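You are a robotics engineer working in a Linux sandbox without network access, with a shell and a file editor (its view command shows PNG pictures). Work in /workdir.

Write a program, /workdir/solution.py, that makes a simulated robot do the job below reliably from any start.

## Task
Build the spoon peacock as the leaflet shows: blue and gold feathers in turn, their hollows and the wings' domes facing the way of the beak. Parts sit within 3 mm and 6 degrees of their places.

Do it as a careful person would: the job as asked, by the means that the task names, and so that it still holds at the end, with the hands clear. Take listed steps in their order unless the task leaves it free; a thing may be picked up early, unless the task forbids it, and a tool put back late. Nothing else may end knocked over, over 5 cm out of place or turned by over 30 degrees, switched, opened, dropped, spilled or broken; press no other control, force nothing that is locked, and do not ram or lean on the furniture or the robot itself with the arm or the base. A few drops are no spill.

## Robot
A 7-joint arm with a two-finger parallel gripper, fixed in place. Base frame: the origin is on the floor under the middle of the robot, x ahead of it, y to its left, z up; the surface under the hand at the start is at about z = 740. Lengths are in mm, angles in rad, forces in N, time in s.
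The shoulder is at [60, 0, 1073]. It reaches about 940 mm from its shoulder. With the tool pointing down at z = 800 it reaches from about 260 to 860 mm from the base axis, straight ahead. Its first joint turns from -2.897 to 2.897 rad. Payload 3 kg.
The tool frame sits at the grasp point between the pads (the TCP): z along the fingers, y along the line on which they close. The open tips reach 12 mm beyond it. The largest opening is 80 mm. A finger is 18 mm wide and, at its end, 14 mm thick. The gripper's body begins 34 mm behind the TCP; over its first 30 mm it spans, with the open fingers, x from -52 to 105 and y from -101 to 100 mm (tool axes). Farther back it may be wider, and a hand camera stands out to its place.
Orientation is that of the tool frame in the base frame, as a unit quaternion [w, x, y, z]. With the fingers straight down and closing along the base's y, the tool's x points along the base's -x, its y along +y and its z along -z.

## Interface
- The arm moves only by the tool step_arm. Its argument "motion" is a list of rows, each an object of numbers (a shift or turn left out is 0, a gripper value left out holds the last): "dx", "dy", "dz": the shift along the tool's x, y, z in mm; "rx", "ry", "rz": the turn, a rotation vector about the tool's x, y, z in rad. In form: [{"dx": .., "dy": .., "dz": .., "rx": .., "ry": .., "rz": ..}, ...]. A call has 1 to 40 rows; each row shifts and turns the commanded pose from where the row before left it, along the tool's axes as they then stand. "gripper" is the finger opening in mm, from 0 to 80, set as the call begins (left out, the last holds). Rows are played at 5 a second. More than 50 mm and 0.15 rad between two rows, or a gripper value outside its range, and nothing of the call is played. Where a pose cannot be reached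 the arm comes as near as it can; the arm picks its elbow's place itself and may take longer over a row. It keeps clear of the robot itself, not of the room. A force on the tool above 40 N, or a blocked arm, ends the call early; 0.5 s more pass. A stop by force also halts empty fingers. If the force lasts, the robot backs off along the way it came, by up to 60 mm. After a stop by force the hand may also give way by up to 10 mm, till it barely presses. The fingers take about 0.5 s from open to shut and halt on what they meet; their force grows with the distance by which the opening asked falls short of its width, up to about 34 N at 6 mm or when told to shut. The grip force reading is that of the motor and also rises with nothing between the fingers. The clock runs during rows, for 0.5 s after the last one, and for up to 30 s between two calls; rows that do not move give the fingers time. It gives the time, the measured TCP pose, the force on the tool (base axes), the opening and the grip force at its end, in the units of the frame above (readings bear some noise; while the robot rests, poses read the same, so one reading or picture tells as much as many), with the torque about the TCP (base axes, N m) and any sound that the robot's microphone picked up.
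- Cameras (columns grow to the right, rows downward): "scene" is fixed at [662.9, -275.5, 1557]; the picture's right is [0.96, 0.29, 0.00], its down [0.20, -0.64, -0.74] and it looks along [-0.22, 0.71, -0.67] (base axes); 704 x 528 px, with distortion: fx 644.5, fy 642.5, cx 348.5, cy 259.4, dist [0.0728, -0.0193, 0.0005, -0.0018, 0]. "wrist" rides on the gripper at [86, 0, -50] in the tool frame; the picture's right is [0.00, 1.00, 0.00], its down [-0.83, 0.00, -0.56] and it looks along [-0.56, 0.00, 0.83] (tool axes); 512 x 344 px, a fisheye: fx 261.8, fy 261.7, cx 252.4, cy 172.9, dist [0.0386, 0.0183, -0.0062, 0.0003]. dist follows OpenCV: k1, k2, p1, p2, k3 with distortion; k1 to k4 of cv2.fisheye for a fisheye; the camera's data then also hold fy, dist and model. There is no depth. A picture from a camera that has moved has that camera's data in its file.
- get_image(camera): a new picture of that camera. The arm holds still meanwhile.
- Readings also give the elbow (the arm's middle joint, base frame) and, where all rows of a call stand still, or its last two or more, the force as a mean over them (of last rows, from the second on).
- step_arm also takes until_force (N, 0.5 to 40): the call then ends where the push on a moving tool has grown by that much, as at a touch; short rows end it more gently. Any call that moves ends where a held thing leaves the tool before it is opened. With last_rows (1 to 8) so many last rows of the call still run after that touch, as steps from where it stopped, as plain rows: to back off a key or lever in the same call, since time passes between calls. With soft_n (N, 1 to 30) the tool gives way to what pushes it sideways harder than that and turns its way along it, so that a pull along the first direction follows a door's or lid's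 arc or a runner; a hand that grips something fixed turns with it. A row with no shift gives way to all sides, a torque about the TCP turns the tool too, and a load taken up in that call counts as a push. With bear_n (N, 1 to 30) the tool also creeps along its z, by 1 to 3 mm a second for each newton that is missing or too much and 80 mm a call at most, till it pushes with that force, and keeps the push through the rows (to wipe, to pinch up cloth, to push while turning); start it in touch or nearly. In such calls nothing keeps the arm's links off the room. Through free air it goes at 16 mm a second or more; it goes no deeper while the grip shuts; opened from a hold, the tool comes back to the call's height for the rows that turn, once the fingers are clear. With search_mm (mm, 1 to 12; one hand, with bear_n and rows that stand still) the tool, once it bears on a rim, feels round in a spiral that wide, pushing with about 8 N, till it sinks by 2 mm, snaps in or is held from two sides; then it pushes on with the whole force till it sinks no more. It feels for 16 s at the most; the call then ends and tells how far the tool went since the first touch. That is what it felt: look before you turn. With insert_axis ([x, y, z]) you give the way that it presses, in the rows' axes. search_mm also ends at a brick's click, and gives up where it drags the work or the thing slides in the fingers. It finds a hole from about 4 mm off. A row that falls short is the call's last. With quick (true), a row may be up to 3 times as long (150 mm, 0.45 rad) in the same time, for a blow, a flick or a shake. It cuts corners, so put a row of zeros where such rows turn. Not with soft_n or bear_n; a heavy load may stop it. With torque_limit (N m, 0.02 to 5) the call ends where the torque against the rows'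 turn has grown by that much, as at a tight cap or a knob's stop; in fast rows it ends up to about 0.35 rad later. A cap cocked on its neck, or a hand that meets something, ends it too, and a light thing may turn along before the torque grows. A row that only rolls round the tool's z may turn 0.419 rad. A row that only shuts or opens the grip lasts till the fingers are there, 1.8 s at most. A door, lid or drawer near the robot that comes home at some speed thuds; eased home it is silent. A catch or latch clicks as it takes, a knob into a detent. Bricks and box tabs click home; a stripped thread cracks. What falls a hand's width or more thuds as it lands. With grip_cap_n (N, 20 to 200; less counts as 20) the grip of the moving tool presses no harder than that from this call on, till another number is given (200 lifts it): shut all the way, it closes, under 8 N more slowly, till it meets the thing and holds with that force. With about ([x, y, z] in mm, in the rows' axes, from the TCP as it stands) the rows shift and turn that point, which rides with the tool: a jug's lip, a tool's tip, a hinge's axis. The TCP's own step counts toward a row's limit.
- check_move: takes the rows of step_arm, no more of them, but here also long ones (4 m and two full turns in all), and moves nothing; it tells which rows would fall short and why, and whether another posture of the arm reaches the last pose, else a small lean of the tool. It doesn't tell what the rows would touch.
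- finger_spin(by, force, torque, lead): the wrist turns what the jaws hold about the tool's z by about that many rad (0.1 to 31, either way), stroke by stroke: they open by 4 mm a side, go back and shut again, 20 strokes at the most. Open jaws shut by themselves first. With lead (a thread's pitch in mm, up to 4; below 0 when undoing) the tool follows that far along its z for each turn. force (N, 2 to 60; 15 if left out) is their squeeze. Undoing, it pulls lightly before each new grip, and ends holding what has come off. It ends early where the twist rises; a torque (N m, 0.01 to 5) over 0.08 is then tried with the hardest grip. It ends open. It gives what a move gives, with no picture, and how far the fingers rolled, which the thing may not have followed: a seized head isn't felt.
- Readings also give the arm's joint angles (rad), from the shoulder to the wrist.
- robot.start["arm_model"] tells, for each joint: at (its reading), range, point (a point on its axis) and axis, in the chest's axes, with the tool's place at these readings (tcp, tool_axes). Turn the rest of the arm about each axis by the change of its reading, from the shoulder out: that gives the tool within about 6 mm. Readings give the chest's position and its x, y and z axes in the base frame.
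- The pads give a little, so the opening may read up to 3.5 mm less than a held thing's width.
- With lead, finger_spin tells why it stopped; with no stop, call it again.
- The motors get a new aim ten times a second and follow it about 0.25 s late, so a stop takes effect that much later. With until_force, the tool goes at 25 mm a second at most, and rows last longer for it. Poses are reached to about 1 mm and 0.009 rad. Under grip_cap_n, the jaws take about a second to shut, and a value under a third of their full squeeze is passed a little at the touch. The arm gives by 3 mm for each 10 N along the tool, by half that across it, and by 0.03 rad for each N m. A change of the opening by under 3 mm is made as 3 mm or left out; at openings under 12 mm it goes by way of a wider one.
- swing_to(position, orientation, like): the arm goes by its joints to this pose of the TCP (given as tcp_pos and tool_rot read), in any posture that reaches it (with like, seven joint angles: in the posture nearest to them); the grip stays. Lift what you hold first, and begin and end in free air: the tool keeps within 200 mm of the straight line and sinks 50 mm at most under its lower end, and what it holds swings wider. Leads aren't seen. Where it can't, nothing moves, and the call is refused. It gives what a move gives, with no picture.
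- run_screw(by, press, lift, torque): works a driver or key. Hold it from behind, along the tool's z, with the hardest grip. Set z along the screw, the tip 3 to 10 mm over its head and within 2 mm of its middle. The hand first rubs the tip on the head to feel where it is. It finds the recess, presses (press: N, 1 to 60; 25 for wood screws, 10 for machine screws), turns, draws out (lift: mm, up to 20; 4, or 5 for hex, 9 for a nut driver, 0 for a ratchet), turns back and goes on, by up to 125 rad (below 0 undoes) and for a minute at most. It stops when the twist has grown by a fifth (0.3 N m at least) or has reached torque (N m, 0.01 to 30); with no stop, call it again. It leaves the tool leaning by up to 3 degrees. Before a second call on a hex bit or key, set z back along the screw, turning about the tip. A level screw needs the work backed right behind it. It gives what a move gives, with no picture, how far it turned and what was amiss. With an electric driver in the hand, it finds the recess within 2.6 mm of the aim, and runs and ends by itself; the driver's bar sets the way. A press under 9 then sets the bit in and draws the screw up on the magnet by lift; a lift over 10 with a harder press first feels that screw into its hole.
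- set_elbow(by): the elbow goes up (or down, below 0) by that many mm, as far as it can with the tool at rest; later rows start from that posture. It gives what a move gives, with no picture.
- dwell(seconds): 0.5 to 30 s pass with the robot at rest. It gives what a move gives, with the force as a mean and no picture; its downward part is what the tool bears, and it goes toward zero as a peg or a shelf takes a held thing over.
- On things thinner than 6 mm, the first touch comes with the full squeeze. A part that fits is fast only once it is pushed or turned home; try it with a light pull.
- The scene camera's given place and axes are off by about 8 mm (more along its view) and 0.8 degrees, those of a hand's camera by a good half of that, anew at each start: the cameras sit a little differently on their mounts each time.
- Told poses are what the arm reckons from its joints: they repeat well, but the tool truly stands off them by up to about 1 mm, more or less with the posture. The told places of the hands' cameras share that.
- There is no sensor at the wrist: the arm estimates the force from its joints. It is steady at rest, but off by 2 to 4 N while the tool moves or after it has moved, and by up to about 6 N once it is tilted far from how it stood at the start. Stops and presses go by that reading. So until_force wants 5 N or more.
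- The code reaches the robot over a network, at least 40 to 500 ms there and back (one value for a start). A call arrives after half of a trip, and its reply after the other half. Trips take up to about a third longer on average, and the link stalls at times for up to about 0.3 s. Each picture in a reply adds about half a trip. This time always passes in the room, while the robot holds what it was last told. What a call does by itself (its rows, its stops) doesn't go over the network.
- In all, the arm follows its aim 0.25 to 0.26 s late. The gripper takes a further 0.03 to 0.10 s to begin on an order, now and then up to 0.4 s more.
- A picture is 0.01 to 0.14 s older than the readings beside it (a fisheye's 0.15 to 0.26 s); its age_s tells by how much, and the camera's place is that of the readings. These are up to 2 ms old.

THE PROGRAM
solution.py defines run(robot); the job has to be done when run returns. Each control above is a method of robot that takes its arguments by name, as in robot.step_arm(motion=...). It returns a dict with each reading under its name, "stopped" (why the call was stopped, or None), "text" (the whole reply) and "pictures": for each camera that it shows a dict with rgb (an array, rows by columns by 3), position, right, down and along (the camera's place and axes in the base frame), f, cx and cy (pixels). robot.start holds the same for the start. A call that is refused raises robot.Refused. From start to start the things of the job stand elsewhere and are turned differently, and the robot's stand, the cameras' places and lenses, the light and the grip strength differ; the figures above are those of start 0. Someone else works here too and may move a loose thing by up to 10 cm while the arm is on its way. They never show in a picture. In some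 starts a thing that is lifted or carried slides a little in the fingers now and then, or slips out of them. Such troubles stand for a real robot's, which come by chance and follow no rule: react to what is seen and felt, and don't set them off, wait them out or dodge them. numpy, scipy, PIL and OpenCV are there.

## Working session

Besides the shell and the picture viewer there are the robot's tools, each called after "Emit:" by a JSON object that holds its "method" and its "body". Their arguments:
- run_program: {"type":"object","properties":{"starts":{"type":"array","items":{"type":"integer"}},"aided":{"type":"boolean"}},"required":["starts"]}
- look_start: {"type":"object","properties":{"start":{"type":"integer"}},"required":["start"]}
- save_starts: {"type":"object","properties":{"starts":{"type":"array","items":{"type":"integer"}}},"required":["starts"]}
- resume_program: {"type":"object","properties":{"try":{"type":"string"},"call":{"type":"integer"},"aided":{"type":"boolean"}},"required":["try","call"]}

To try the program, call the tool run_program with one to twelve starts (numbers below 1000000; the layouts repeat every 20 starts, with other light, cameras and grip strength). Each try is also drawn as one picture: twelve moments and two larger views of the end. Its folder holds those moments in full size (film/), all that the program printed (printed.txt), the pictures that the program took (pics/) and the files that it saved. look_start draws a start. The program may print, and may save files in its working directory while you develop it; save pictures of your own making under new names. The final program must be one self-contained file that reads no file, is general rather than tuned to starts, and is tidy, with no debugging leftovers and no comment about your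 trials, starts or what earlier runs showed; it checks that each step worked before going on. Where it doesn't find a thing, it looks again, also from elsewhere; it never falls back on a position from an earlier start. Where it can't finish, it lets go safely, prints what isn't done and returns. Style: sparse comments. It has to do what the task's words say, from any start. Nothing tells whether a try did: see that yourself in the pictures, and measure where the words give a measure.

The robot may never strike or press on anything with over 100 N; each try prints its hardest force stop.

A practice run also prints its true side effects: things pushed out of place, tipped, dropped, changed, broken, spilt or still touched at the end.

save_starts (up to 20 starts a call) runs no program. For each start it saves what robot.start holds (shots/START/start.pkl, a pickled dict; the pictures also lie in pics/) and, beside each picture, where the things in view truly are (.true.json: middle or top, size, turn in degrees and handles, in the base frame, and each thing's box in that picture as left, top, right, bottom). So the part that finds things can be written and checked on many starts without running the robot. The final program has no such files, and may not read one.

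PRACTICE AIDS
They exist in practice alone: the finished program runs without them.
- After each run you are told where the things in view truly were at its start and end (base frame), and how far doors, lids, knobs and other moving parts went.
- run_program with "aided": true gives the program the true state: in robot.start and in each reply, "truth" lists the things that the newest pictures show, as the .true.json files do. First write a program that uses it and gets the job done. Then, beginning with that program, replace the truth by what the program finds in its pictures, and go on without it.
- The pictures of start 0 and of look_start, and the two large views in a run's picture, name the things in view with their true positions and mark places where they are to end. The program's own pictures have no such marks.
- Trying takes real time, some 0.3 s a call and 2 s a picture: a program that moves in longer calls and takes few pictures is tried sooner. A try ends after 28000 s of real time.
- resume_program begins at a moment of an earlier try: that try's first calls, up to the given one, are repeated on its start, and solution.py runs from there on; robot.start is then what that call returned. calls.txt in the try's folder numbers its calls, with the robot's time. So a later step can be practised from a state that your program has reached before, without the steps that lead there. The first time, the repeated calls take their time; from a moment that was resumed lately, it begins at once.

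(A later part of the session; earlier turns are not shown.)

```bash
cd /workdir; cat src/d_eye.py src/e_survey.py
```

```text
# ---------------------------------------------------------------- eye

DIRECTIONS = 8


def edge_kernels():
    v, u = np.mgrid[-4:5, -4:5]
    for angle in np.arange(DIRECTIONS) * np.pi / DIRECTIONS:
        across, along = u * np.cos(angle) + v * np.sin(angle), v * np.cos(angle) - u * np.sin(angle)
        kernel = across * np.exp(-across ** 2 / 1.3 - along ** 2 / 6)
        yield (kernel / (kernel * across).sum()).astype(np.float32)


def sample(image, pixels, method=cv2.INTER_LINEAR):
    grid = pixels.reshape(len(pixels), -1, 2).astype(np.float32)
    return cv2.remap(image, grid, None, method).reshape(pixels.shape[:-1] + image.shape[2:])


class Picture:
    """A picture of the wrist camera, with the tool's pose and opening at the time."""

    def __init__(self, data, tool, opening):
        self.lens, self.tool, self.opening = data, tool, opening
        self.rgb = data["rgb"].astype(np.float32)
        self.size = np.array(self.rgb.shape[1::-1])
        smooth = cv2.GaussianBlur(self.rgb, (0, 0), 0.6)
        self.gradient = cv2.Sobel(smooth, -1, 1, 0) / 8, cv2.Sobel(smooth, -1, 0, 1) / 8
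        power = np.array([cv2.transform(cv2.filter2D(self.rgb, -1, k) ** 2, np.ones((1, 3))) for k in edge_kernels()])
        self.noise = np.sqrt(np.quantile(power[:, ::4, ::4], 0.35))
        crosswise = np.roll(power, DIRECTIONS // 2, 0)
        peak = np.array([cv2.dilate(layer, np.ones((3, 3))) for layer in power])
        self.edgeness = power / (peak + crosswise + (3 * self.noise + 1) ** 2)

    def project(self, points):
        """Pixels of points in the camera's frame."""
        lens, radius = self.lens, np.hypot(points[..., 0], points[..., 1]) + 1e-9
        theta = np.minimum(np.arctan2(radius, points[..., 2]), 1.5)
        scale = theta * np.polyval(np.r_[lens["dist"][::-1], 1], theta ** 2) / radius
        return points[..., :2] * scale[..., None] * (lens["f"], lens["fy"]) + (lens["cx"], lens["cy"])

    def inside(self, pixels):
        return ((pixels > 5) & (pixels < self.size - 6)).all(-1)

    def snap(self, pixels, normals, reach):
        """Offset along each normal to the nearest strong edge, and how far to trust it."""
        offsets = np.arange(-reach - 0.5, reach + 0.6, 0.5)
        tangents = normals[:, ::-1] * (1, -1)
        grid = (pixels[:, None, None] + offsets[:, None, None] * normals[:, None, None]
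                + np.array([-1.2, 0, 1.2])[:, None] * tangents[:, None, None])
        slope = sum(sample(g, grid, cv2.INTER_CUBIC).mean(2) * n[:, None, None] for g, n in zip(self.gradient, normals.T))
        slope = np.linalg.norm(slope, axis=2)
        a, b, c = slope[:, :-2], slope[:, 1:-1], slope[:, 2:]
        merit = ((b >= a) & (b > c)) * np.sqrt(b) * np.exp(-(offsets[1:-1] / reach) ** 2)
        best = np.arange(len(pixels)), merit.argmax(1)
        a, b, c = a[best], b[best], c[best]
        offset = offsets[1:-1][best[1]] + np.clip(0.25 * (a - c) / np.minimum(a - 2 * b + c, -1e-6), -0.5, 0.5)
        return offset, (merit[best] > 0) * b ** 4 / (b ** 4 + (3 * self.noise + 1) ** 4)


class Sighting:
    """The edge points of a thing that should show in a picture."""

    def __init__(self, eye, picture, thing, spacing=2.0):
        self.picture, self.thing = picture, thing
        pose, shape = eye.seen_pose(picture, thing), thing.shape
        shown = shape.outline(inv(pose)[:3, 3])
        points = apply(pose, shape.points[shown])
        pixels = picture.project(points)
        along = picture.project(points + 0.1 * shape.tangents[shown] @ pose[:3, :3].T) - pixels
        length = 10 * np.linalg.norm(along, axis=1) * shape.lengths[shown] * picture.inside(pixels)
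        count = np.diff(np.cumsum(length) // spacing, prepend=0)
        keep = np.flatnonzero(count)
        keep = keep[~eye.hidden(picture, points[keep], thing)]
        self.local, self.weights = shape.points[shown[keep]], np.minimum(count[keep], 3)
        self.normals = unit(along[keep, ::-1] * (1, -1))
        bulge = points[keep] + 0.1 * (shape.left + shape.right)[shown[keep]] @ pose[:3, :3].T
        self.outward = np.sign(((picture.project(bulge) - pixels[keep]) * self.normals).sum(1))
        self.direction = (np.arctan2(*self.normals.T[::-1]) / np.pi * DIRECTIONS).round().astype(int) % DIRECTIONS
        self.move(pose)

    def move(self, pose):
        self.points = apply(pose, self.local)
        self.pixels = self.picture.project(self.points)

    def jacobian(self, pivot):
        """Pixel motion for each unit of a twist in the pivot frame."""
        axes = pivot[:3, :3].T
        swing = np.radians(1) * np.cross(axes, (self.points - pivot[:3, 3])[:, None])
        motion = np.concatenate([np.broadcast_to(axes, swing.shape), swing], 1)
        return (self.picture.project(self.points[:, None] + 0.01 * motion) - self.pixels[:, None]) / 0.01

    def support(self, pixels):
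        u, v = np.moveaxis(np.clip(pixels + 0.5, 0, self.picture.size - 1).astype(int), -1, 0)
        return self.picture.edgeness[self.direction, v, u] @ self.weights


class Eye:
    """Fits the poses of things to the edges in pictures."""

    def __init__(self, robot, arm, room):
        self.robot, self.arm, self.room = robot, arm, room
        data = robot.start["pictures"]["wrist"]
        axes = Rotation.from_matrix(np.c_[data["right"], data["down"], data["along"]]).as_matrix()
        self.mount = inv(arm.pose) @ frame(axes, data["position"])
        self.doubt = 1.0
        self.finger = Shape([box(12, y, z) for y, z in
                             (((0.5, 18), (-9, 15)), ((3, 24), (-17, -8)), ((8, 31), (-36, -15)))], 3, 50)

    def look(self):
        return Picture(self.robot.get_image(camera="wrist")["pictures"]["wrist"], self.arm.pose, self.arm.opening)

    def seen_pose(self, picture, thing):
        """Pose of a thing in the frame of the camera when it took the picture."""
        return inv((self.arm.pose if thing.rides(self.arm) else picture.tool) @ self.mount) @ thing.pose

    def screens(self, picture, things):
        fingers = [(self.finger, inv(self.mount) @ rz(a) @ shift(y=picture.opening / 2)) for a in (0, 180)]
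        return fingers + [(t.shape, self.seen_pose(picture, t)) for t in things]

    def hidden(self, picture, points, but=None):
        hidden = np.zeros(len(points), bool)
        for shape, pose in self.screens(picture, [t for t in self.room.things if t is not but]):
            hidden |= shape.hides(apply(inv(pose), points), inv(pose)[:3, 3])
        return hidden

    def cover(self, picture, things):
        """Mask of the pixels that the things and the fingers take up."""
        mask = np.zeros(picture.rgb.shape[:2], np.uint8)
        for shape, pose in self.screens(picture, things):
            points = apply(pose, shape.points)
            for index in range(len(shape.faces)):
                ahead = points[(shape.owner == index) & (points[:, 2] > 0)]
                if len(ahead):
                    cv2.fillConvexPoly(mask, cv2.convexHull(picture.project(ahead).round().astype(np.int32)), 1)
        return cv2.dilate(mask, np.ones((5, 5)))

    def score(self, pictures, things):
        """The share of the expected edges that the pictures show."""
        sightings = [Sighting(self, p, t) for p in pictures for t in things]
        return sum(s.support(s.pixels) for s in sightings) / (sum(s.weights.sum() for s in sightings) + 10)

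    def tint(self, pictures, point, channels):
        """How strongly the pictures show a colour at the point."""
        around = np.mgrid[-1:2, -1:2].reshape(2, -1).T
        tints = [np.log(sample(p.rgb, p.project(apply(inv(p.tool @ self.mount), point)) + around) + 8) @ channels
                 for p in pictures]
        return np.quantile(tints, 0.7)

    def search(self, pictures, thing, slack, pivot=EYE):
        """Tries many poses within the slack (a twist's spread about the pivot) and takes the best."""
        sightings = [Sighting(self, p, thing, 3.0) for p in pictures]
        total = sum(s.weights.sum() for s in sightings) + 10
        jacobians = [s.jacobian(self.seen_pose(s.picture, thing) @ pivot) * np.array(slack)[:, None] for s in sightings]
        random, elite = np.random.default_rng(0), np.zeros((1, 6))
        for count, spread in ((2500, 1.0), (1200, 0.4), (800, 0.2), (500, 0.1), (400, 0.04)):
            tries = elite[random.integers(len(elite), size=count)] + spread * random.normal(size=(count, 6))
            tries = np.vstack([elite, tries * np.sign(slack)])
            merit = sum(s.support(s.pixels + np.tensordot(tries, j, (1, 1))) for s, j in zip(sightings, jacobians))
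            elite = tries[np.argsort(0.006 * (tries ** 2).sum(1) - merit / total)[:count // 60]]
        thing.local = thing.local @ pivot @ twist(elite[0] * slack) @ inv(pivot)

    def fit(self, pictures, slacks, search=True, mount_slack=0.0, reach=2.5):
        """Fits things, each within its (slack, pivot); with mount_slack also the camera's mount.

        Blur makes outlines swell or shrink. For a held thing that is fitted too, lest it be taken for distance.
        """
        things = list(slacks)
        before = [t.local @ slacks[t][1] for t in things] + [self.mount] + [p.tool @ self.mount for p in pictures]
        if search:
            for thing in things:
                self.search(pictures, thing, *slacks[thing])
        spread = np.concatenate([slacks[t][0] for t in things] + [np.repeat([4, 0.5], 3) * mount_slack]
                                + [np.repeat([0.15, 0.06], 3)] * len(pictures) + [[0.6]])
        stiffness = 1 / np.maximum(spread, 1e-4) ** 2
        wobble = np.zeros((len(pictures), 6))
        for reach in np.geomspace(reach, 1.5, 4 if reach < 3 else 7):
            now = [t.local @ slacks[t][1] for t in things] + [self.mount]
            drift = np.concatenate([untwist(inv(a) @ b) for a, b in zip(before, now)] + list(wobble) + [[0]])
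            rows, offsets, trusts = [np.zeros((0, len(spread)))], [[]], [[]]
            for (k, picture), thing in itertools.product(enumerate(pictures), things):
                s = Sighting(self, picture, thing)
                if not len(s.pixels):
                    continue
                fixed = not thing.rides(self.arm)
                s.move(twist(-wobble[k] * fixed) @ self.seen_pose(picture, thing))
                columns = np.zeros((len(s.pixels), len(before), 6, 2))
                for i, other in enumerate(things):
                    if thing.rides(other):
                        columns[:, i] = s.jacobian(self.seen_pose(picture, other) @ slacks[other][1])
                columns[:, len(things)] = -s.jacobian(EYE)
                columns[:, len(things) + 1 + k] = columns[:, len(things)] * fixed
                offset, trust = picture.snap(s.pixels, s.normals, reach)
                columns = (columns * s.normals[:, None, None]).sum(3).reshape(len(offset), -1)
                rows.append(np.c_[columns, s.outward * (not fixed)])
                offsets.append(offset)
                trusts.append(trust * s.weights)
            rows, offsets, trusts = map(np.concatenate, (rows, offsets, trusts))
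            step = np.zeros(len(spread))
            for _ in range(4):
                weighted = rows.T * trusts / (1 + ((offsets - rows @ step) / (0.5 * reach)) ** 2) ** 2
                step = np.linalg.solve(weighted @ rows + np.diag(stiffness), weighted @ offsets - stiffness * drift)
            step = step[:-1].reshape(-1, 6)
            for thing, x in zip(things, step):
                thing.local = thing.local @ slacks[thing][1] @ twist(x) @ inv(slacks[thing][1])
            self.mount = self.mount @ twist(step[len(things)])
            wobble += step[len(things) + 1:]
        return [self.score(pictures, [t]) for t in things]


# ---------------------------------------------------------------- finding things on the table

def level(reach, angle, sag=0.0):
    """Slack of a thing that stands on the table."""
    return (reach, reach, sag, sag / 5, sag / 5, angle), EYE


class Finder:
    """Lays pictures onto a level plane and matches templates there."""

    def __init__(self, eye, centre):
        self.eye, self.centre = eye, np.array(centre[:2])

    def plane(self, pictures, height, cell, feature):
        """A feature of the log colours over the plane, as the mean of the pictures that show each place."""
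        steps = np.arange(-720, 721, cell)
        x, y = np.meshgrid(self.centre[0] + steps, self.centre[1] + steps)
        grid = np.dstack([x, y, np.full(x.shape, self.eye.room.table + height)])
        middle = np.linalg.norm(grid[..., :2] - self.centre, axis=2) < 300
        total, weight = np.zeros(x.shape), np.zeros(x.shape)
        for picture in pictures:
            points = apply(inv(picture.tool @ self.eye.mount), grid)
            pixels = picture.project(points)
            colours = np.log(sample(cv2.GaussianBlur(picture.rgb, (0, 0), cell / 4), pixels) + 8)
            free = sample(self.eye.cover(picture, self.eye.room.things), pixels, cv2.INTER_NEAREST) == 0
            free &= picture.inside(pixels)
            if (free & middle).any():
                share = free / (points ** 2).sum(2) ** 2
                total += share * feature(colours, colours[free & middle])
                weight += share
        return grid, (total / np.maximum(weight, 1e-20)).astype(np.float32)

    @staticmethod
    def match(grid, feature, templates, count, allowed=True):
        """The best places for the templates: merit, place and which template."""
        best, which = np.full(feature.shape, -np.inf), np.zeros(feature.shape, int)
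        for index, template in enumerate(templates):
            answer = cv2.filter2D(feature, -1, template.astype(np.float32))
            which[answer > best], best = index, np.maximum(best, answer)
        best = np.where(allowed, best, -np.inf)
        for _ in range(count):
            at = np.unravel_index(best.argmax(), best.shape)
            yield best[at], grid[at], which[at]
            best[np.linalg.norm(grid - grid[at], axis=2) < 50] = -np.inf

    def boards(self, pictures, thing, centre, reach):
        """Likely poses of a wooden board within reach of the centre, by its warm colour."""
        def warmth(colours, usual):
            return np.clip((colours @ (1, 0, -1) - np.quantile(usual @ (1, 0, -1), 0.3)) / 0.3 - 0.6, 0, 1)

        width, depth, height = thing.shape.corners[:8].max(0)
        x, y = np.abs(np.meshgrid(*[np.arange(-190, 191, 5)] * 2))
        inside = (x < width) & (y < depth)
        ring = (x < width + 30) & (y < depth + 30) & ~inside
        template, middle = inside / inside.sum() - 0.6 * ring / ring.sum(), (len(inside) - 1) / 2
        turned = (cv2.warpAffine(template, cv2.getRotationMatrix2D((middle, middle), -yaw, 1), template.shape)
                  for yaw in range(0, 180, 3))
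        grid, feature = self.plane(pictures, height, 5, warmth)
        found = self.match(grid, feature, turned, 2, np.linalg.norm(grid[..., :2] - centre, axis=2) < reach)
        return [(merit, shift(*place[:2], self.eye.room.table) @ rz(3 * index + angle))
                for merit, place, index in found for angle in range(0, 360, 90 if width - depth < 10 else 180)]

    def sheet(self, pictures):
        """The likeliest pose of the leaflet: white on its face, and not white beside it."""
        x, y = np.reshape(np.meshgrid((-245, -195, -100, 0, 100, 195, 245), (-25, 12, 70, 150, 280)), (2, -1))
        probes = np.c_[x, np.where(y > 0, y / 2, y), np.maximum(y, 0) * 0.866]
        signs = np.where((abs(x) < 210) & (y > 0), 1, -1)
        maps = []
        for picture in pictures:
            light = cv2.morphologyEx(cv2.blur(picture.rgb.min(2), (3, 3)), cv2.MORPH_CLOSE, np.ones((9, 9)))
            white = np.clip(4 * np.log((light + 1) / (1.6 * np.quantile(light, 0.4) + 1)), -1, 1).astype(np.float32)
            maps.append(cv2.GaussianBlur(white * (self.eye.cover(picture, self.eye.room.things) == 0), (0, 0), 2))
        random, elite = np.random.default_rng(0), np.array([[*1.3 * self.centre, bearing(self.centre) - 90]])
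        for count, spread in ((12000, 200), (3000, 50), (1500, 20), (1000, 8), (1000, 3)):
            tries = elite[random.integers(len(elite), size=count)] + random.normal(size=(count, 3)) * (spread, spread, spread / 8)
            turns = Rotation.from_euler("z", tries[:, 2:], degrees=True).as_matrix()
            points = probes @ turns.transpose(0, 2, 1) + (tries * (1, 1, 0) + (0, 0, self.eye.room.table))[:, None]
            merit = sum(sample(white, p.project(apply(inv(p.tool @ self.eye.mount), points))) @ signs
                        for p, white in zip(pictures, maps))
            elite = tries[np.argsort(-merit)[:count // 100]]
        return [(1, shift(x, y, self.eye.room.table) @ rz(yaw)) for x, y, yaw in elite[:3]]

    @staticmethod
    def odd(colours, window):
        return colours - cv2.medianBlur((colours * 45).astype(np.uint8), window) / 45

    def specks(self, pictures):
        """Places of small golden spots on the table."""
        def gold(colours, _):
            return np.clip(self.odd(colours, 17) @ (0.7, 0.3, -1), 0, 0.5)

        radius = np.hypot(*np.mgrid[-12:13, -12:13])
        template = (radius < 2.5) / (radius < 2.5).sum() - 3 * (radius > 5) / (radius > 5).sum()
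        found = list(self.match(*self.plane(pictures, 4, 2.5, gold), [template], 4))
        return [place for merit, place, _ in found if merit > 0.4 * found[0][0]]

    def oddness(self, picture, grid, cell):
        """For the table and each board: its height, and maps of where it shows and how odd it looks there."""
        points, window = apply(inv(picture.tool @ self.eye.mount), grid), 2 * int(55 / cell) + 1
        pixels = picture.project(points)
        colours = np.log(sample(cv2.GaussianBlur(picture.rgb, (0, 0), cell / 4), pixels) + 8)
        shown = picture.inside(pixels)
        shown[shown] = ~self.eye.hidden(picture, apply(inv(picture.tool @ self.eye.mount), grid[shown] + (0, 0, 1.5)))
        for ground in np.unique(grid[..., 2]):
            free = cv2.erode((shown & (grid[..., 2] == ground)).astype(np.float32), np.ones((5, 5)))
            blurred = [cv2.blur(layer, (window, window)) for layer in (colours * free[..., None], free + 1e-6)]
            odd = self.odd(np.where(free[..., None], colours, blurred[0] / blurred[1][..., None]), window)
            odd = np.hypot(odd.mean(2) / 0.35, (odd[..., 0] - odd[..., 2]) / 0.25).clip(0, 1) ** 2
            yield ground, (np.dstack([free, free * odd]) * 1e5 / (points ** 2).sum(2, keepdims=True)).astype(np.float32)

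    def strays(self, pictures, thing, rests, spot, reach, cell):
        """Likely poses of a small thing that lies within reach of the spot, in one of its resting poses."""
        steps = np.arange(-reach - 90, reach + 90, cell)
        grid = np.dstack(np.meshgrid(spot[0] + steps, spot[1] + steps, [0.0]))
        grid[..., 2] = self.eye.room.ground(grid)
        maps = [((p.tool @ self.eye.mount)[:3, 3], *layer) for p in pictures for layer in self.oddness(p, grid, cell)]
        near = (np.abs(grid - spot)[..., :2].max(2) < reach) & (np.hypot(grid[..., 0], grid[..., 1]) > 230)
        found, likely = [], np.clip(1.2 - self.eye.room.outside(grid) / 350, 0.1, 1) if reach > 100 else 1
        for rest in rests:
            poses, templates = zip(*(self.template(thing.shape, rz(yaw) @ rest, cell) for yaw in range(0, 360, 6)))
            for level in np.unique(grid[near, 2]):
                plane = grid * (1, 1, 0) + (0, 0, level + np.ptp(apply(rest, thing.shape.corners)[:, 2]) / 2)
                total = sum(sample(layer, (eye - grid[0, 0] + (plane - eye) * (eye[2] - ground) / (eye[2] - plane[0, 0, 2]))[..., :2] / cell)
                            for eye, ground, layer in maps)
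                allowed = near & (cv2.dilate(np.uint8(grid[..., 2] == level), np.ones((int(30 / cell),) * 2)) > 0)
                found += [(merit, shift(*place) @ poses[index]) for merit, place, index
                          in self.match(plane, likely * total[..., 1] / (total[..., 0] + 0.01), templates, reach // 25, allowed)]
        return sorted(found, key=lambda item: -item[0])

    @staticmethod
    def template(shape, pose, cell):
        """The pose about its middle, and how it looks from above: a core with a halo."""
        points, half = apply(pose, shape.points), int(85 / cell)
        middle = (points.min(0) + points.max(0)) / 2
        mask = np.zeros((2 * half + 1,) * 2, np.uint8)
        for index in range(len(shape.faces)):
            corners = ((points - middle)[shape.owner == index, :2] / cell + half) * 8
            cv2.fillConvexPoly(mask, cv2.convexHull(corners.astype(np.int32)), 255, cv2.LINE_AA, 3)
        core = cv2.GaussianBlur(mask / 255, (0, 0), 0.7) ** 2
        halo = cv2.GaussianBlur(mask / 255, (0, 0), 9 / cell) * (cv2.dilate(mask, np.ones((5, 5))) == 0)
        return shift(*-middle) @ pose, core / core.sum() - halo / halo.sum()
```

```bash
cd /workdir; cat src/f_parts.py src/g_job.py
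```

```text
# ---------------------------------------------------------------- the kit

X, Y = EYE[:2, :3]

# How parts lie when they do not stand in a place.
RESTS = {
    "fan": [rx(-90), EYE], "feather": [rx(-90), rx(90)], "tube": [rx(-90), EYE], "wing": [rx(-90), rx(90)], "crest": [rx(-90)],
    "neck": [ry(87.5) @ rz(-4.6), ry(-87.5) @ rz(4.6)],
    "body": [ry(80) @ rz(16), ry(-80) @ rz(-16), EYE, ry(68) @ rz(-35), ry(-68) @ rz(35), rx(-48), rx(48), rx(-125), rx(185)],
}

# The merit from which a match is beyond doubt, where it is not 0.8.
SURE = {"neck": 0.68, "body": 0.64, "fan": 0.7, "tube": 0.88}

# Where lying parts can be pinched: the point, the closing line, the width and how far the fingers may pass the point.
PINCHES = {
    "fan": [((0, 0, -18), X, 14.6, 6)],
    "feather": [((0, 0, 74), X, 6, 4), ((0, 0, 109), X, 28.4, 6)],
    "tube": [((0, 0, 27), X, 11.7, 5)],
    "body": [((0, -21.9, 65), X, 12.6, 5), ((0, -21.9, 65), Y, 6.9, 5), ((0, 0, 36.2), X, 46.5, 10)],
    "wing": [((0, 0, 49), X, 36.6, 6), ((0, 0, 12), X, 8, 4)],
    "neck": [((0, -4, 99), Y, 6.9, 5), ((0, 0, 10), Y, 2, 4), ((0, 4.3, 57), Y, 3.6, 4)],
    "crest": [((0, 0, 46), X, 27, 4), ((0, 0, 19), X, 8, 4)],
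}

# Coloured spots of the parts, and the channels by which their colour is told.
GOLD, BLUE, TEAL = (1, 0, -1), (-1, 0, 1), (-1, 1, 0)
TINTS = {"fan": ((0, 0, 25), GOLD), "gold feather": ((0, 3, 112), GOLD), "blue feather": ((0, 3, 112), BLUE),
         "tube": ((0, 0, 17), GOLD), "neck": ((0, -18, 80), GOLD), "crest": ((0, 0, 48), TEAL)}

# How far beside its place a part is aimed, try after try.
ASIDE = (0, 0), (0, 0), (0, 1), (0, -1), (1.3, 0), (-1.3, 0)


class Place:
    """Where a part goes in along its -z: how deep, how far past home to aim, how far it is left to drop."""

    def __init__(self, owner, local, depth, push=1, drop=0):
        self.owner, self.local, self.depth, self.push, self.drop = owner, local, depth, push, drop
        self.key = owner, local.tobytes()

    @property
    def pose(self):
        return self.local if self.owner is None else self.owner.pose @ self.local

    def turned(self, angle):
        return Place(self.owner, self.local @ rz(angle), self.depth, self.push, self.drop)


class Grip:
    """The tool's pose on a part, the part's width there and the opening to come with."""

    def __init__(self, pose, width, opening, cost=0.0, thin=False):
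        self.pose, self.width, self.opening, self.cost, self.thin = pose, width, opening, cost, thin


def make_grips(kind):
    def fanned(point, yaws, leans, width, opening, liked=0, tilt=0):
        return [Grip(shift(*point) @ rx(tilt) @ hand((0, 0, 0), yaw, lean), width, opening, abs(lean - liked) / 40)
                for yaw in yaws for lean in leans]

    return {
        "plinth": fanned((0, -16, 68), (90, -90), (0,), 30, 50) + fanned((0, -16, 77), (-90,), (15, 30), 30, 50)
        + fanned((0, -37.9, 128), (-90,), (15, 25), 12.5, 26),
        "fan": fanned((0, 0, 30), (0, 180), (0, -15, 15, -30, -45, -58), 7.6, 24),
        "feather": fanned((0, 2.65, 116), (0, 180), (0, -15, 15, -30), 6.7, 26, tilt=1.7),
        "tube": fanned((0, 0, 33), (-90, -70, -110, -50, -130), (20, 10, 30), 11.4, 24, 20),
        "body": fanned((0, -21.9, 66), (-90,), (15, 25, 5), 12.5, 26, 15),
        "wing": fanned((0, -1, 60), (-90,), (30, 40), 34.6, 41, 30) + fanned((0, -1, 62.5), (-90,), (22,), 34, 41, 30)
        + fanned((0, -3.7, 60), (0, 180), (0,), 8.5, 24),
        "neck": fanned((0, -4, 100), (-90,), (30, 20, 40), 12.5, 26, 30)
        + fanned((0, -4, 100), (-90, 90), (0,), 12.5, 26, 30),
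        "crest": fanned((0, 0, 31), (0, 180), (0, -15, 15), 4.2, 16),
    }[kind]


class Part(Thing):
    """A part of the peacock. While it stands in a place, rest is how it was last known to sit there.

    While it is held, trust is by how much a fit has to be better before it is believed to have slid.
    """

    def __init__(self, name, shapes, home, seat, lean):
        self.kind = name.split()[-1]
        super().__init__(name, shapes[self.kind])
        self.home, self.seat, self.grips = home, seat, make_grips(self.kind)
        self.tip = np.array([0, 0, self.shape.corners[:, 2].min()])
        self.tang = None if self.kind in ("fan", "tube", "body") else shapes["tang"]
        self.pivot = shift(*self.tip) @ shift(z=8)
        self.play = {"fan": 0.25, "tube": 0.4, "body": 0.7}.get(self.kind, 1.7)
        self.place = self.rest = self.goal = self.down = None
        self.unsure = self.fallen = False
        self.trust, self.misses, self.searched = 0.0, Counter(), []
        if home:
            self.stand(home, rx(lean))

    def stand(self, place, lean=EYE):
        self.place, self.parent = place, place.owner
        self.local = self.rest = place.local @ self.pivot @ lean @ inv(self.pivot)
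        self.grips = make_grips(self.kind)

    def lie(self, room):
        """Notes that the part lies loose, and works out the grips that its bed allows."""
        self.rest_on(None)
        self.place, self.grips = None, make_grips(self.kind)
        for rank, (point, axis, width, depth) in enumerate(PINCHES[self.kind]):
            point, closing = apply(self.pose, point), self.pose[:3, :3] @ axis
            if abs(closing[2]) > 0.6:
                continue
            down = unit(closing * closing[2] - (0, 0, 1))
            beside = point + np.outer(np.linspace(-1, 1, 9), closing) * (width / 2 + 20)
            ground = room.ground(beside)
            room_below = (beside[:, 2] - np.where(ground < point[2], ground, room.table)).min() / -down[2] - 1
            corner = frame(np.c_[np.cross(closing, down), closing, down], point + down * min(depth, room_below))
            for flip, lean in itertools.product((0, 180), (0, 25, 38, 46)):
                pose = corner @ rz(flip) @ ry(lean) @ shift(9.5 * np.sign(lean), 0, -12)
                x, y, z = apply(inv(pose) @ self.pose, self.shape.points).T
                y = y[(np.abs(x) < 9.5) & (z < 13.5)]
                if len(y) and width - 3 < np.ptp(y) < width + 1:
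                    pose, opening = pose @ shift(y=(y.min() + y.max()) / 2), min(width + 13, 79)
                    if room.clearance([pose], opening, apply(self.pose, self.shape.skin))[0] > 0.3:
                        self.grips.append(Grip(inv(self.pose) @ pose, np.ptp(y), opening, rank / 2, room_below < 2))

    def offset(self, place):
        """Where the part is, as a twist from its home in that place."""
        return untwist(inv(place.pose @ self.pivot) @ self.pose @ self.pivot)


def make_parts(shapes, block, rack, plinth):
    """The parts in the leaflet's order."""
    def part(name, home, seat, lean=0.0):
        parts.append(Part(name, shapes, home, seat, lean))
        return parts[-1]

    parts = []
    fan = part("fan", Place(block, shift(45, 70, 50), 28, 1, 17), Place(plinth, shift(0, 38, 68), 28, 12))
    for colour, y, slots in (("gold", -40, zip((-50, 0, 50), (-36, 0, 36))),
                             ("blue", 40, zip((-75, -25, 25, 75), (-54, -18, 18, 54)))):
        for x, angle in slots:
            part(f"{colour} feather", Place(rack, shift(x, y, 4), 16), Place(fan, ry(angle) @ shift(z=34), 20), -3.15)
    for x, side in ((20, -1), (70, 1)):
        part("tube", Place(block, shift(x, 5, 20), 1), Place(plinth, shift(12 * side, -16, 28), 52, 0, 36))
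    body = part("body", Place(block, shift(-65, 50, 20), 10), Place(plinth, shift(0, -16, 62), 18, 3))
    for x, side in ((-20, 1), (-75, -1)):
        part("wing", Place(block, shift(x, -70, 4), 16),
             Place(body, shift(28.3 * side, 12.1, 62.5) @ ry(45 * side) @ shift(z=-17), 17), 2.5)
    neck = part("neck", None, Place(body, shift(0, -21.9, 53), 17, 3))
    part("crest", Place(block, shift(30, -70, 4), 16), Place(neck, shift(0, -4, 88.5), 13.5, 2), 1.5)
    return parts


# ---------------------------------------------------------------- the job

TABLE = 740.0


class Job:
    def __init__(self, robot):
        shapes = make_shapes()
        self.room = Room(TABLE)
        self.arm = Arm(robot, self.room)
        self.eye = Eye(robot, self.arm, self.room)
        self.block, self.rack, self.plinth, self.leaflet = (
            Thing(name, shapes[name]) for name in ("block", "rack", "plinth", "leaflet"))
        self.parts = make_parts(shapes, self.block, self.rack, self.plinth)
        self.body, self.neck = self.parts[-5], self.parts[-2]
        self.stale, self.surveys, self.losses, self.site = True, 0, 0, None
        self.random = np.random.default_rng(0)
        slots = [(self.block, 80, -70)] + [(p.place.owner, *p.place.local[:2, 3]) for p in self.parts
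                                          if p.kind in ("feather", "wing", "crest")]
        self.slots = [Place(owner, shift(x, y, 4) @ rz(angle), 16, 1, 4) for owner, x, y in slots for angle in (0, 180)]
        camera = robot.start["pictures"]["scene"]
        ahead = camera["position"] + camera["along"] * (TABLE - camera["position"][2]) / camera["along"][2]
        self.finder = Finder(self.eye, 620 * unit(ahead[:2]))

    def group(self, thing):
        return [thing] + [p for p in self.parts if p is not thing and p.rides(thing)]

    def slack(self, thing, scale=1.0):
        if thing is self.leaflet:
            return np.multiply((8, 3, 1, 0.5, 0.2, 1.2), scale), EYE
        if thing.parent is self.arm:
            return np.multiply((0.6, 0.5, 0.6, 1.2, 0.6, 0.7), scale), inv(thing.local)
        if isinstance(thing, Part) and thing.place:
            return np.multiply((0.25, 0.25, 0.3) + (thing.play,) * 3, scale), thing.pivot
        if isinstance(thing, Part):
            pivot = shift(*apply(thing.pose, thing.shape.middle)) @ rz(bearing(thing.pose[:, 2]))
            return np.multiply((1.5, 1.5, 0.2, 1.5, 0.25, 1.5), scale), inv(thing.pose) @ pivot
        return level(2 * scale, scale, 0.3)

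    # ------------------------------------------------------------ looking

    def usable(self, poses, gap=25, spare=0.15):
        """Those of the poses that the arm reaches with room to spare."""
        arm = self.arm
        q, rooms = arm.chain.postures(np.array(poses))
        cloud, load = self.room.cloud(arm.carried()), arm.load()
        for pose, room, balls in zip(poses, rooms, arm.chain.balls(q)):
            off_base = np.hypot(*apply(pose, (114, 0, -80))[:2]) > 200
            if off_base and room > spare and self.room.clearance([pose], arm.opening, cloud, balls[None], load)[0] > gap:
                yield pose

    def view(self, point, distance, yaw, lean):
        """The tool's pose for a look at the point; at yaw 0 the camera is on the robot's side."""
        tool = hand((0, 0, 0), bearing(point) + 180 + yaw, lean)
        camera = tool @ self.eye.mount
        return shift(*(point - camera[:3, 3] - distance * camera[:3, 2])) @ tool

    def look_at(self, point, distance, angles):
        changes = sorted(itertools.product((0, 0.5), (0, 40, 80, 140), (0, 15, -15, 30, -28)),
                         key=lambda change: np.abs(change) @ (6, 1 / 45, 1 / 15))
        pictures = []
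        for yaw, lean in angles:
            poses = [self.view(point, distance + more, yaw - yaw * less, lean + back) for less, more, back in changes]
            with suppress(NoWay):
                self.arm.reach(itertools.islice(self.usable(poses), 0, 10, 3))
                pictures.append(self.eye.look())
        return pictures

    def sweep(self, rings):
        arm, pictures = self.arm, []
        arm.go(raised(arm.aim, max(0, TABLE + 400 - arm.aim[2, 3])))
        way = np.sign(bearing(self.finder.centre) - bearing(arm.aim[:2, 3])) or 1
        for reach, lean, angles in rings:
            for angle in angles:
                arm.travel(rz(bearing(self.finder.centre) + way * angle) @ hand((reach, 0, TABLE + 400), 180, lean))
                pictures.append(self.eye.look())
            way = -way
        return pictures

    def choose(self, pictures, thing, candidates, scale=3):
        """Takes the candidate pose whose edges show best."""
        results = []
        for merit, thing.pose in candidates:
            if merit > 0.7 * candidates[0][0]:
                self.eye.fit(pictures, {thing: self.slack(thing, scale)})
                results.append((merit + np.mean([self.eye.score(pictures, [t]) for t in self.group(thing)]), thing.pose))
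        thing.pose = max(results, key=lambda result: result[0])[1]

    def survey(self):
        """Finds the boards and the leaflet: anywhere at first, and later near where they were."""
        self.surveys += 1
        aside = (0, 8, -8)[self.surveys % 3 - 1]
        pictures = self.sweep(((520, -24, np.add((-45, -15, 15, 45), aside)), (700, -10, np.add((-32, 0, 32), aside))))
        boards = [self.block, self.rack, self.plinth]
        if self.eye.doubt:
            self.room.things.clear()
            for k, board in enumerate(boards):
                self.room.things += self.group(board)
                self.choose(pictures, board, self.finder.boards(pictures, board, self.finder.centre, 720))
                self.eye.fit(pictures, {b: self.slack(b, 3) for b in boards[:k + 1]}, False, 1.0, 5)
            self.room.things.append(self.leaflet)
            self.choose(pictures, self.leaflet, self.finder.sheet(pictures), 2)
            self.calibrate()
        else:
            for thing in boards + [self.leaflet]:
                self.recover(pictures, thing)
        self.room.stakes += [corner for b in boards for corner in apply(b.pose, b.shape.corners[:8])]
        self.room.stakes += list(apply(self.leaflet.pose, [(-210, 0, 0), (210, 0, 0)]))
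        return pictures

    def recover(self, pictures, thing):
        """Finds a board or the leaflet that may have been moved a little."""
        last, things = thing.pose, self.room.things
        self.room.things = [t for t in things if not t.rides(thing)]
        found = self.finder.sheet(pictures) if thing is self.leaflet else self.finder.boards(pictures, thing, last[:2, 3], 170)
        self.room.things = things
        poses = [pose for _, pose in found if np.linalg.norm((pose - last)[:2, 3]) < 170 and pose[:, 0] @ last[:, 0] > 0.5]
        self.choose(pictures, thing, [(1, pose) for pose in [last] + poses])
        if self.eye.score(pictures, [thing]) < 0.25:
            thing.pose = last
            raise Moved(f"the {thing.name} was not found")

    def calibrate(self):
        """Finds how the camera sits on the hand, from close looks at the block and the plinth."""
        pictures, slacks = [], {}
        for board in (self.block, self.plinth):
            pictures += self.look_at(apply(board.pose, (0, 0, 45)), 215, ((-60, 0), (0, -30), (80, 0), (0, 10)))
            slacks[board] = self.slack(board, 2)
        self.eye.fit(pictures, slacks, False, 1.0, 10)
        slacks.update({p: self.slack(p) for p in self.parts if p.parent is self.block})
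        if min(self.eye.fit(pictures, slacks, False, 1.0)[:2]) < 0.5:
            raise Moved("the boards are not where they seemed to be")
        self.eye.doubt = 0.0

    def refit(self, pictures, thing, scale=1.0, slacks=()):
        """Fits a thing, and what bears it, where it was last seen."""
        stack = thing.stack()
        for part in stack[1:]:
            part.local = part.rest
        scores = self.eye.fit(pictures, {**{t: self.slack(t, scale) for t in stack}, **dict(slacks)})
        if max(scores[0] - 0.05, self.eye.score(pictures, stack)) < (0.25 if isinstance(stack[0], Part) else 0.35):
            raise Moved(f"the {stack[0].name} is not where it was")
        return scores[len(stack) - 1]

    def study(self, thing):
        """Measures a standing thing and what it stands on, from two sides. Returns how well it showed."""
        middle = apply(thing.pose, (thing.shape.corners.min(0) + thing.shape.corners.max(0)) / 2)
        pictures = self.look_at(middle, 185, ((-40, 0), (40, 10)))
        if thing.parent is None:
            return self.refit(pictures, thing, 1.5)
        places = [thing.place]
        if thing.fallen and thing.kind in ("feather", "wing"):
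            edge_on = (bearing(thing.pose[:, 0]) - bearing(middle) + 90) % 180 - 90
            pictures += self.look_at(middle, 160, ((edge_on, 0), (edge_on - 180 * np.sign(edge_on), 0)))
            places.append(thing.place.turned(180))
        spread, pivot = self.slack(thing, 1.3)
        spread[2], results = 2, []
        for place, height in itertools.product(places, np.arange(0, thing.place.depth, 7)):
            thing.stand(place, shift(z=height))
            score = self.refit(pictures, thing, 1, {thing: (spread, pivot)})
            results.append((score - 0.06 * np.sign(height), place, thing.local))
        score, thing.place, thing.rest = max(results, key=lambda result: result[0])
        thing.local = thing.rest
        return score

    def find_standing(self, part, reach):
        """Looks whether the part stands in a place that is within reach of where it was last seen."""
        last = part.pose
        for place in [part.seat] + self.perches(part):
            offset = part.offset(place)
            near = min(np.hypot(*offset[:2]), np.linalg.norm((last - place.pose)[:2, 3])) < reach
            if near and np.linalg.norm(offset[3:]) < 20 + reach:
                part.stand(place)
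                self.room.things.append(part)
                if self.study(part) > 0.4:
                    return True
                self.room.things.remove(part)
                part.parent, part.local, part.place = None, last, None
        return False

    def find_lying(self, part, spot):
        """The best match for the part in close looks at a spot: its merit and pose."""
        spot = np.r_[spot[:2], self.room.ground(spot[None])]
        pictures = self.look_at(spot, 200, ((0, -30), (65, -5), (-65, -5)))
        results = [(0.0, part.pose)]
        found = self.finder.strays(pictures, part, RESTS[part.kind], spot, 75, 1.5) if len(pictures) > 1 else []
        for merit, pose in found[:4 + 2 * len(RESTS[part.kind])]:
            if merit > 0.5 * found[0][0]:
                part.pose = self.room.settled(part.shape, pose, 36)
                self.eye.fit(pictures, {part: self.slack(part, 3)})
                part.pose = self.room.settled(part.shape, part.pose, 12)
                spread, pivot = self.slack(part)
                for propped in (0, 1, 3):
                    score = self.eye.fit(pictures, {part: (spread + propped * np.array((0, 0, 1, 1.2, 1.2, 0)), pivot)})[0]
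                    points = apply(part.pose, part.shape.corners)
                    gap = (points[:, 2] - self.room.ground(points)).min()
                    doubt = 0.02 * (propped + max(gap - 1, 0) + 2 * max(-gap - 1, 0)) + 0.3 * self.off_colour(pictures, part)
                    results.append((score + merit / 2 - doubt, part.pose))
        return max(results, key=lambda result: result[0])

    def off_colour(self, pictures, part):
        point, channels = TINTS.get(part.name, (None, None))
        return point is not None and self.eye.tint(pictures, apply(part.pose, point), channels) < 0.45

    def spots(self, part, pictures):
        """Spots that are worth a closer look: around where the part was last seen, or anywhere in the pictures."""
        def marked(pictures, centre, reach, count):
            for _, pose in self.finder.strays(pictures, part, RESTS[part.kind][:3], centre, reach, 2.5):
                spot = apply(pose, part.shape.middle)
                if count and all(np.linalg.norm((spot - other)[:2]) > 50 for other in part.searched):
                    count -= 1
                    part.searched.append(spot)
                    yield spot

        last = apply(part.pose, part.shape.middle)
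        if TABLE < last[2] < TABLE + 60:
            yield last
        if pictures:
            yield from self.finder.specks(pictures) if part is self.neck else []
            yield from marked(pictures, np.r_[self.finder.centre, 0], 600, 6)
        else:
            last[2] = TABLE
            yield from marked(self.look_at(last, 330, ((0, -30), (65, -10), (-65, -10))), last, 280, 5)

    def find(self, part, pictures):
        if self.find_standing(part, 25):
            return
        last, results, sure = part.pose, [(0.0, EYE)], SURE.get(part.kind, 0.8)
        for spot in self.spots(part, pictures):
            merit, part.pose = self.find_lying(part, spot)
            results.append((merit, part.pose))
            if 0.6 * sure < merit < sure:
                results.append(self.find_lying(part, apply(part.pose, part.shape.middle)))
            part.pose = last
            if max(merit, results[-1][0]) > sure:
                break
        merit, pose = max(results, key=lambda result: result[0])
        if merit > sure - 0.08 - 0.03 * self.losses:
            part.pose, part.fallen = pose, True
            part.lie(self.room)
            self.room.things.append(part)
        elif not (pictures and self.find_standing(part, 160)):
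            self.losses += 1
            raise Moved(f"the {part.name} was not found")

    def take_stock(self):
        """Finds whatever is not known to be where it was."""
        pictures = self.survey() if self.stale else []
        for part in self.parts:
            if part not in self.room.things:
                self.find(part, pictures)
                self.losses, part.searched = 0, []
        self.stale = False
```

```bash
cd /workdir; cat src/h_plan.py
```

```text
    # ------------------------------------------------------------ planning

    def rate(self, thing, pose, lift, grips):
        """How well each grip suits the thing at this pose, from which it leaves by lift; 0 if not at all."""
        goals = np.array([[pose @ g.pose, pose @ g.pose @ shift(z=-45), shift(*lift) @ pose @ g.pose] for g in grips])
        cloud = self.room.cloud(self.group(thing))
        distances = np.linalg.norm((cloud - apply(pose, thing.shape.middle))[:, :2], axis=1)
        near, cloud, merits = cloud[distances < 270 + np.hypot(*lift[:2])], cloud[distances < 480], np.zeros(len(grips))
        gaps = [self.room.clearance(poses, g.opening, near).min() for poses, g in zip(goals, grips)]
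        clear = np.flatnonzero(np.array(gaps) > 0.3)
        if len(clear):
            q, room = self.arm.chain.postures(goals[clear].reshape(-1, 4, 4))
            balls = self.arm.chain.balls(q[::3])
            whole = np.ptp(q[:, 6].reshape(-1, 3), axis=1) < 1.5
            for k, spare, arm in zip(clear, room.reshape(-1, 3).min(1) * whole, balls):
                if spare > 0.08 and self.room.clearance(goals[k, :1], grips[k].opening, cloud, arm[None])[0] > 0.3:
                    merits[k] = min(spare / 0.5, 1) * (0.5 + min(gaps[k] / 16, 0.5)) / (1 + 0.5 * grips[k].cost)
        return merits

    def rate_at(self, part, place=None):
        """Ratings of the part's grips where it is, or at a place; to put it in, its tip has to be in sight."""
        pose = part.pose if place is None else place.pose @ shift(z=place.drop)
        sights = np.array([unit(apply(inv(grip.pose @ self.eye.mount), part.tip)) for grip in part.grips])
        steep = np.array([grip.pose[2, 2] < 0.1 for grip in part.grips])
        fit = steep & (np.abs(sights[:, 1]) < 0.54) | (place is None or not place.depth)
        place = place or part.place
        lift = (place.pose @ shift(z=place.depth + 26) - pose)[:3, 3] if place and place.depth else (0, 0, 25)
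        merits = np.zeros(len(fit))
        if fit.any():
            merits[fit] = self.rate(part, pose, lift, list(itertools.compress(part.grips, fit)))
        return merits

    def free_spots(self, skip, reach):
        """Points among the things on the table that have nothing within reach."""
        spots = np.mgrid[-400:401:20, -500:501:20].reshape(2, -1).T + self.plinth.pose[:2, 3]
        gaps = cKDTree(self.room.cloud(skip)[:, :2]).query(spots)[0]
        return spots[(self.room.outside(spots) < -20) & (gaps > reach)]

    def plan(self, part, failures=0):
        """The grip and the next place for a part: its seat, else a perch or a bed from which it gets there.

        After a slide or misses, other places are preferred. Returns None if no grip suits.
        """
        held = self.arm.held is part
        here = np.eye(len(part.grips))[-1] if held else self.rate_at(part)
        here *= self.random.uniform(0.4, 1, len(here)) ** min(failures, 3)
        onward = self.rate_at(part, part.seat)

        def option(merits, place):
            tried = held and place.key == part.goal.key
            doubtful = not part.trust and place is part.seat and part.kind not in ("fan", "body")
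            shunned = held and (doubtful or tried and failures % 3 == 2)
            return here * merits * (0.001 if shunned else 1 + tried), place

        options = [option(onward, part.seat)]
        for places in (self.perches, self.beds):
            if max(merits.max() for merits, _ in options) < 0.08 * here.max():
                stages = [(self.rate_at(part, place), place) for place in places(part)]
                stages = [(merits * 0.7 * np.sqrt((merits * onward).max()), place) for merits, place in stages]
                onward = np.max([merits for merits, _ in stages] + [onward], axis=0)
                options += [option(*stage) for stage in stages]
        merits, place = max(options, key=lambda option: option[0].max())
        return (part.grips[merits.argmax()], place) if merits.any() else None

    def perches(self, part):
        """Free places in the holders where the part can stand."""
        if part.kind in ("fan", "tube", "body"):
            return [part.home.turned(angle) for angle in range(0, 360, 45 if part.kind == "tube" else 180)]
        taken = [p.pose[:3, 3] for p in self.parts if p is not part]
        return [slot for slot in self.slots if np.linalg.norm(taken - slot.pose[:3, 3], axis=1).min() > 15]

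    def beds(self, part):
        """Places on the boards and the table where the part could lie as it does now, or as the hand allows."""
        if part.place:
            return []
        spots = self.free_spots([part], 35)
        spots = spots[np.argsort(np.abs(np.linalg.norm(spots, axis=1) - 560))]
        chosen = [self.rack.pose[:2, 3], apply(self.block.pose, (0, -33, 0))[:2], apply(self.block.pose, (-15, 35, 0))[:2]]
        for spot in spots:
            if len(chosen) < 10 and np.linalg.norm(chosen - spot, axis=1).min() > 55:
                chosen.append(spot)
        up = -part.local[2, :3] if self.arm.held is part else part.pose[2, :3]
        rest = max(RESTS[part.kind], key=lambda rest: rest[2, :3] @ up)
        rest = rest if rest[2, :3] @ up > 0.55 else EYE
        points = apply(rest, part.shape.skin)
        rest = shift(*-(points.min(0) + points.max(0))[:2] / 2, 3 - points[:, 2].min()) @ rest
        cloud, places = cKDTree(self.room.cloud([part])), []
        for spot, angle in itertools.product(chosen, np.arange(0, 360, 45) + bearing(self.block.pose[:, 0])):
            pose = shift(*spot, self.room.ground(np.array([[*spot, 0]]))[0]) @ rz(angle) @ rest
            points = apply(pose, part.shape.skin)
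            if np.ptp(self.room.ground(points)) == 0 and cloud.query(points + (0, 0, 10))[0].min() > 10:
                places.append(Place(None, pose, 0))
        return places

    def ease(self, part):
        return np.sort(self.rate_at(part))[-3:].mean()

    def raking(self, part):
        """A pose in which the shut fingers bear on a lying part, and a move that draws it into the open."""
        start, grips = part.pose, []
        points = apply(start, part.shape.skin)
        for end in (0, -0.35, 0.35):
            near = apply(start, part.shape.middle + (0, 0, end * np.ptp(part.shape.corners[:, 2])))
            heights = points[:, 2] - 0.4 * np.linalg.norm(points - near, axis=1)
            spot = np.r_[points[heights > heights.max() - 2.5, :2].mean(0), points[heights.argmax(), 2]]
            grips += [Grip(inv(start) @ hand(spot, yaw, lean) @ shift(9.5 * np.sign(lean), 0, -12), 0, 0, abs(lean) / 40 + 6 * abs(end))
                      for yaw in np.arange(0, 360, 20) + self.random.uniform(0, 20) for lean in (0, -25, -45, 15)]
        grips = ranked(grips, self.rate(part, start, (0, 0, 8), grips), 16)
        cloud = self.room.cloud([part])
        cloud = cKDTree(cloud[cloud[:, 2] > points[:, 2].min() + 3])
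        options, middle = [], points.mean(0)
        for distance, angle in itertools.product((35, 70, 120), np.arange(0, 360, 30) + self.random.uniform(0, 30)):
            move = rz(angle)[:3, 0] * distance
            if grips and self.room.outside(middle + move) < max(self.room.outside(middle) - 10, 0):
                merits = self.rate(part, start, move, grips) * self.rate(part, start, move / 2, grips)
                if merits.any():
                    gap = cloud.query(points + np.linspace(0.3, 1, 12)[:, None, None] * move)[0].min()
                    part.pose = self.room.settled(part.shape, shift(*move) @ start, 10)
                    part.lie(self.room)
                    merit = (self.ease(part) + distance / 4000) * np.clip(gap / 8, 0.1, 1) ** 2 * merits.max() ** 0.2
                    options.append((merit, start @ grips[merits.argmax()].pose, move))
        part.pose = start
        part.lie(self.room)
        if not options:
            raise Trouble(f"the {part.name} lies out of the hand's reach")
        return max(options, key=lambda option: option[0])[1:]

    def foresee(self, part, margin=0):
        """Ratings of the part's grips where it waits and at its seat, once the parts before it are in.

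        The first also hold if the plinth should creep nearer or aside by the margin.
        """
        earlier, start = self.parts[:self.parts.index(part)], self.plinth.pose
        states = [(thing, thing.parent, thing.local) for thing in earlier + [self.plinth]]
        for other in earlier:
            other.parent, other.local = other.seat.owner, other.seat.local
        here, there = self.rate_at(part), self.rate_at(part, part.seat)
        for angle in (-60, 60):
            if here.any() and there.any():
                self.plinth.pose = shift(*apply(rz(angle), margin * unit((part.pose - start)[:3, 3] * (1, 1, 0)))) @ start
                here = np.minimum(here, self.rate_at(part))
        for thing, parent, local in states:
            thing.parent, thing.local = parent, local
        return here, there

    def suits(self, part, least, margin, ease):
        if not part.place and self.ease(part) < min(least, ease):
            return False
        here, there = self.foresee(part, margin)
        if part.place:
            return (here * there).max() > least or min(here.max(), there.max()) > 2 * least
        return there.max() > least

    def order_feathers(self):
        """Those nearest the plinth go first, and the seats that would overhang the rack are filled last."""
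        toward = unit((self.rack.pose - self.plinth.pose)[:3, 3])
        for first, last in ((1, 4), (4, 8)):
            run = slice(first + sum(p.place is p.seat for p in self.parts[first:last]), last)
            self.parts[first:last] = sorted(self.parts[first:last], key=lambda p: (
                p.place is not p.seat, p.place is not None, np.linalg.norm((p.pose - self.plinth.pose)[:2, 3])))
            seats = sorted((p.seat for p in self.parts[run]),
                           key=lambda seat: 3 * abs(seat.local[0, 2]) + 0.5 * self.plinth.pose[:3, :3] @ seat.local[:3, 2] @ toward)
            for part, seat in zip(self.parts[run], seats):
                part.seat = seat

    def plinth_grips(self):
        """By its pins or, once the body hides them, by the body; with what is on it out of the hand's way."""
        plinth, load = self.plinth, self.group(self.plinth)[1:]
        grips = make_grips("plinth")[4:] if self.body in load else make_grips("plinth")[:4]
        cloud = self.room.cloud([t for t in self.room.things if t not in load])
        grips = [g for g in grips if self.room.clearance(plinth.pose @ g.pose @ [EYE, shift(z=-45)], g.opening, cloud).min() > 1]
        return ranked(grips, self.rate(plinth, plinth.pose, (0, 0, 50), grips))

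    def plinth_way(self, goal, grips):
        """A grip and poses that take the plinth to the goal, just above the table."""
        plinth, start = self.plinth, self.plinth.pose
        cloud = self.room.cloud(self.group(plinth))
        cloud = cloud[np.linalg.norm(cloud - start[:3, 3], axis=1) < 450]
        low, tree = cloud[cloud[:, 2] < TABLE + 45], cKDTree(cloud)
        top = np.vstack([apply(inv(start) @ t.pose, t.shape.skin[::4]) for t in self.group(plinth)[1:]] + [(0, 38, 68)])
        ends = shift(*(goal - start)[:3, 3]) @ start, shift(*(start - goal)[:3, 3]) @ goal
        for via in (goal,) + ends:
            way = [start] + line(start, via, 8, 4) + line(via, goal, 8, 4)
            gaps = [min(np.linalg.norm(np.maximum(np.abs(apply(inv(pose), low)[:, :2]) - (70, 55), 0), axis=1).min(),
                        tree.query(apply(pose, top), distance_upper_bound=40)[0].min() - 8) for pose in way]
            if min(gaps) < min(6, gaps[0] - 0.3) or gaps[-1] < 10:
                continue
            for grip in grips:
                poses = np.array(way[::3] + [goal]) @ grip.pose
                poses = np.vstack([poses, poses[-1:] @ shift(z=-45)])
                q, room = self.arm.chain.postures(poses)
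                if (room.min() > 0.15 and np.abs(np.diff(q[:, 6])).max() < 1
                        and self.room.clearance(poses, grip.opening, cloud).min() > 5):
                    return grip, way

    def plinth_plan(self):
        """A grip and a way to where the plinth faces the robot with room for the hand; None if it is there."""
        plinth, start, grips = self.plinth, self.plinth.pose, self.plinth_grips()
        options = [(0.0, start)] if unit(start[:2, 1]) @ unit(start[:2, 3]) > 0.8 else []
        for spot, angle in itertools.product([start[:2, 3], *self.free_spots(self.group(plinth), 66)], (-8, 8, -24, 24)):
            reach = np.linalg.norm(spot)
            cost = np.linalg.norm(spot - start[:2, 3]) + abs(angle + 3) + 2 * max(0, abs(reach - 620) - 70)
            options += [(cost, shift(*spot, start[2, 3]) @ rz(bearing(spot) - 90 + angle))] * bool(grips)
        options = [goal for _, goal in sorted(options, key=lambda option: option[0])[:240]]
        checks, ways = [part for part in self.parts[::-1] if not self.seated(part)], {}
        plinth.pose = raised(start, -1000)
        eases = {part: 0.6 * self.ease(part) * (apply(part.pose, part.shape.corners)[:, 2].min() < TABLE + 24) for part in checks}
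        plinth.pose = start
        levels = ((0.22, 25), (0.1, 15), (0.03, 6))[len(self.group(plinth)) > 1:]
        for demands, (k, goal) in itertools.product(levels, enumerate(options)):
            if k not in ways:
                ways[k] = None if goal is start else self.plinth_way(goal, grips)
            if ways[k] or goal is start:
                plinth.pose = goal
                self.order_feathers()
                hindrance = next((part for part in checks if not self.suits(part, *demands, eases[part])), None)
                plinth.pose = start
                if hindrance is None:
                    return ways[k]
                checks.sort(key=lambda part: part is not hindrance)
        raise Trouble("there is no room for the peacock")

    def access(self, part):
        """How well a lying part can be gripped when its turn comes, by its best few grips."""
        return np.sort(self.foresee(part, 20)[0])[-4:].mean()

    def parking(self, part):
        """A grip, and beds where the part can still be reached when its turn comes."""
        start, here, beds = part.pose, self.rate_at(part), self.beds(part)
        merits = np.array([here * self.rate_at(part, bed) for bed in beds])
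        if not merits.any():
            raise Trouble(f"there is no place to lay the {part.name} aside")
        for row, bed in zip(merits, beds):
            if row.any():
                part.pose = raised(bed.pose, -3)
                row *= self.access(part) ** 2 + 0.02 * self.rate_at(part).mean()
                part.pose = start
        best = merits.max(0).argmax()
        return part.grips[best], ranked(beds, merits[:, best])
```

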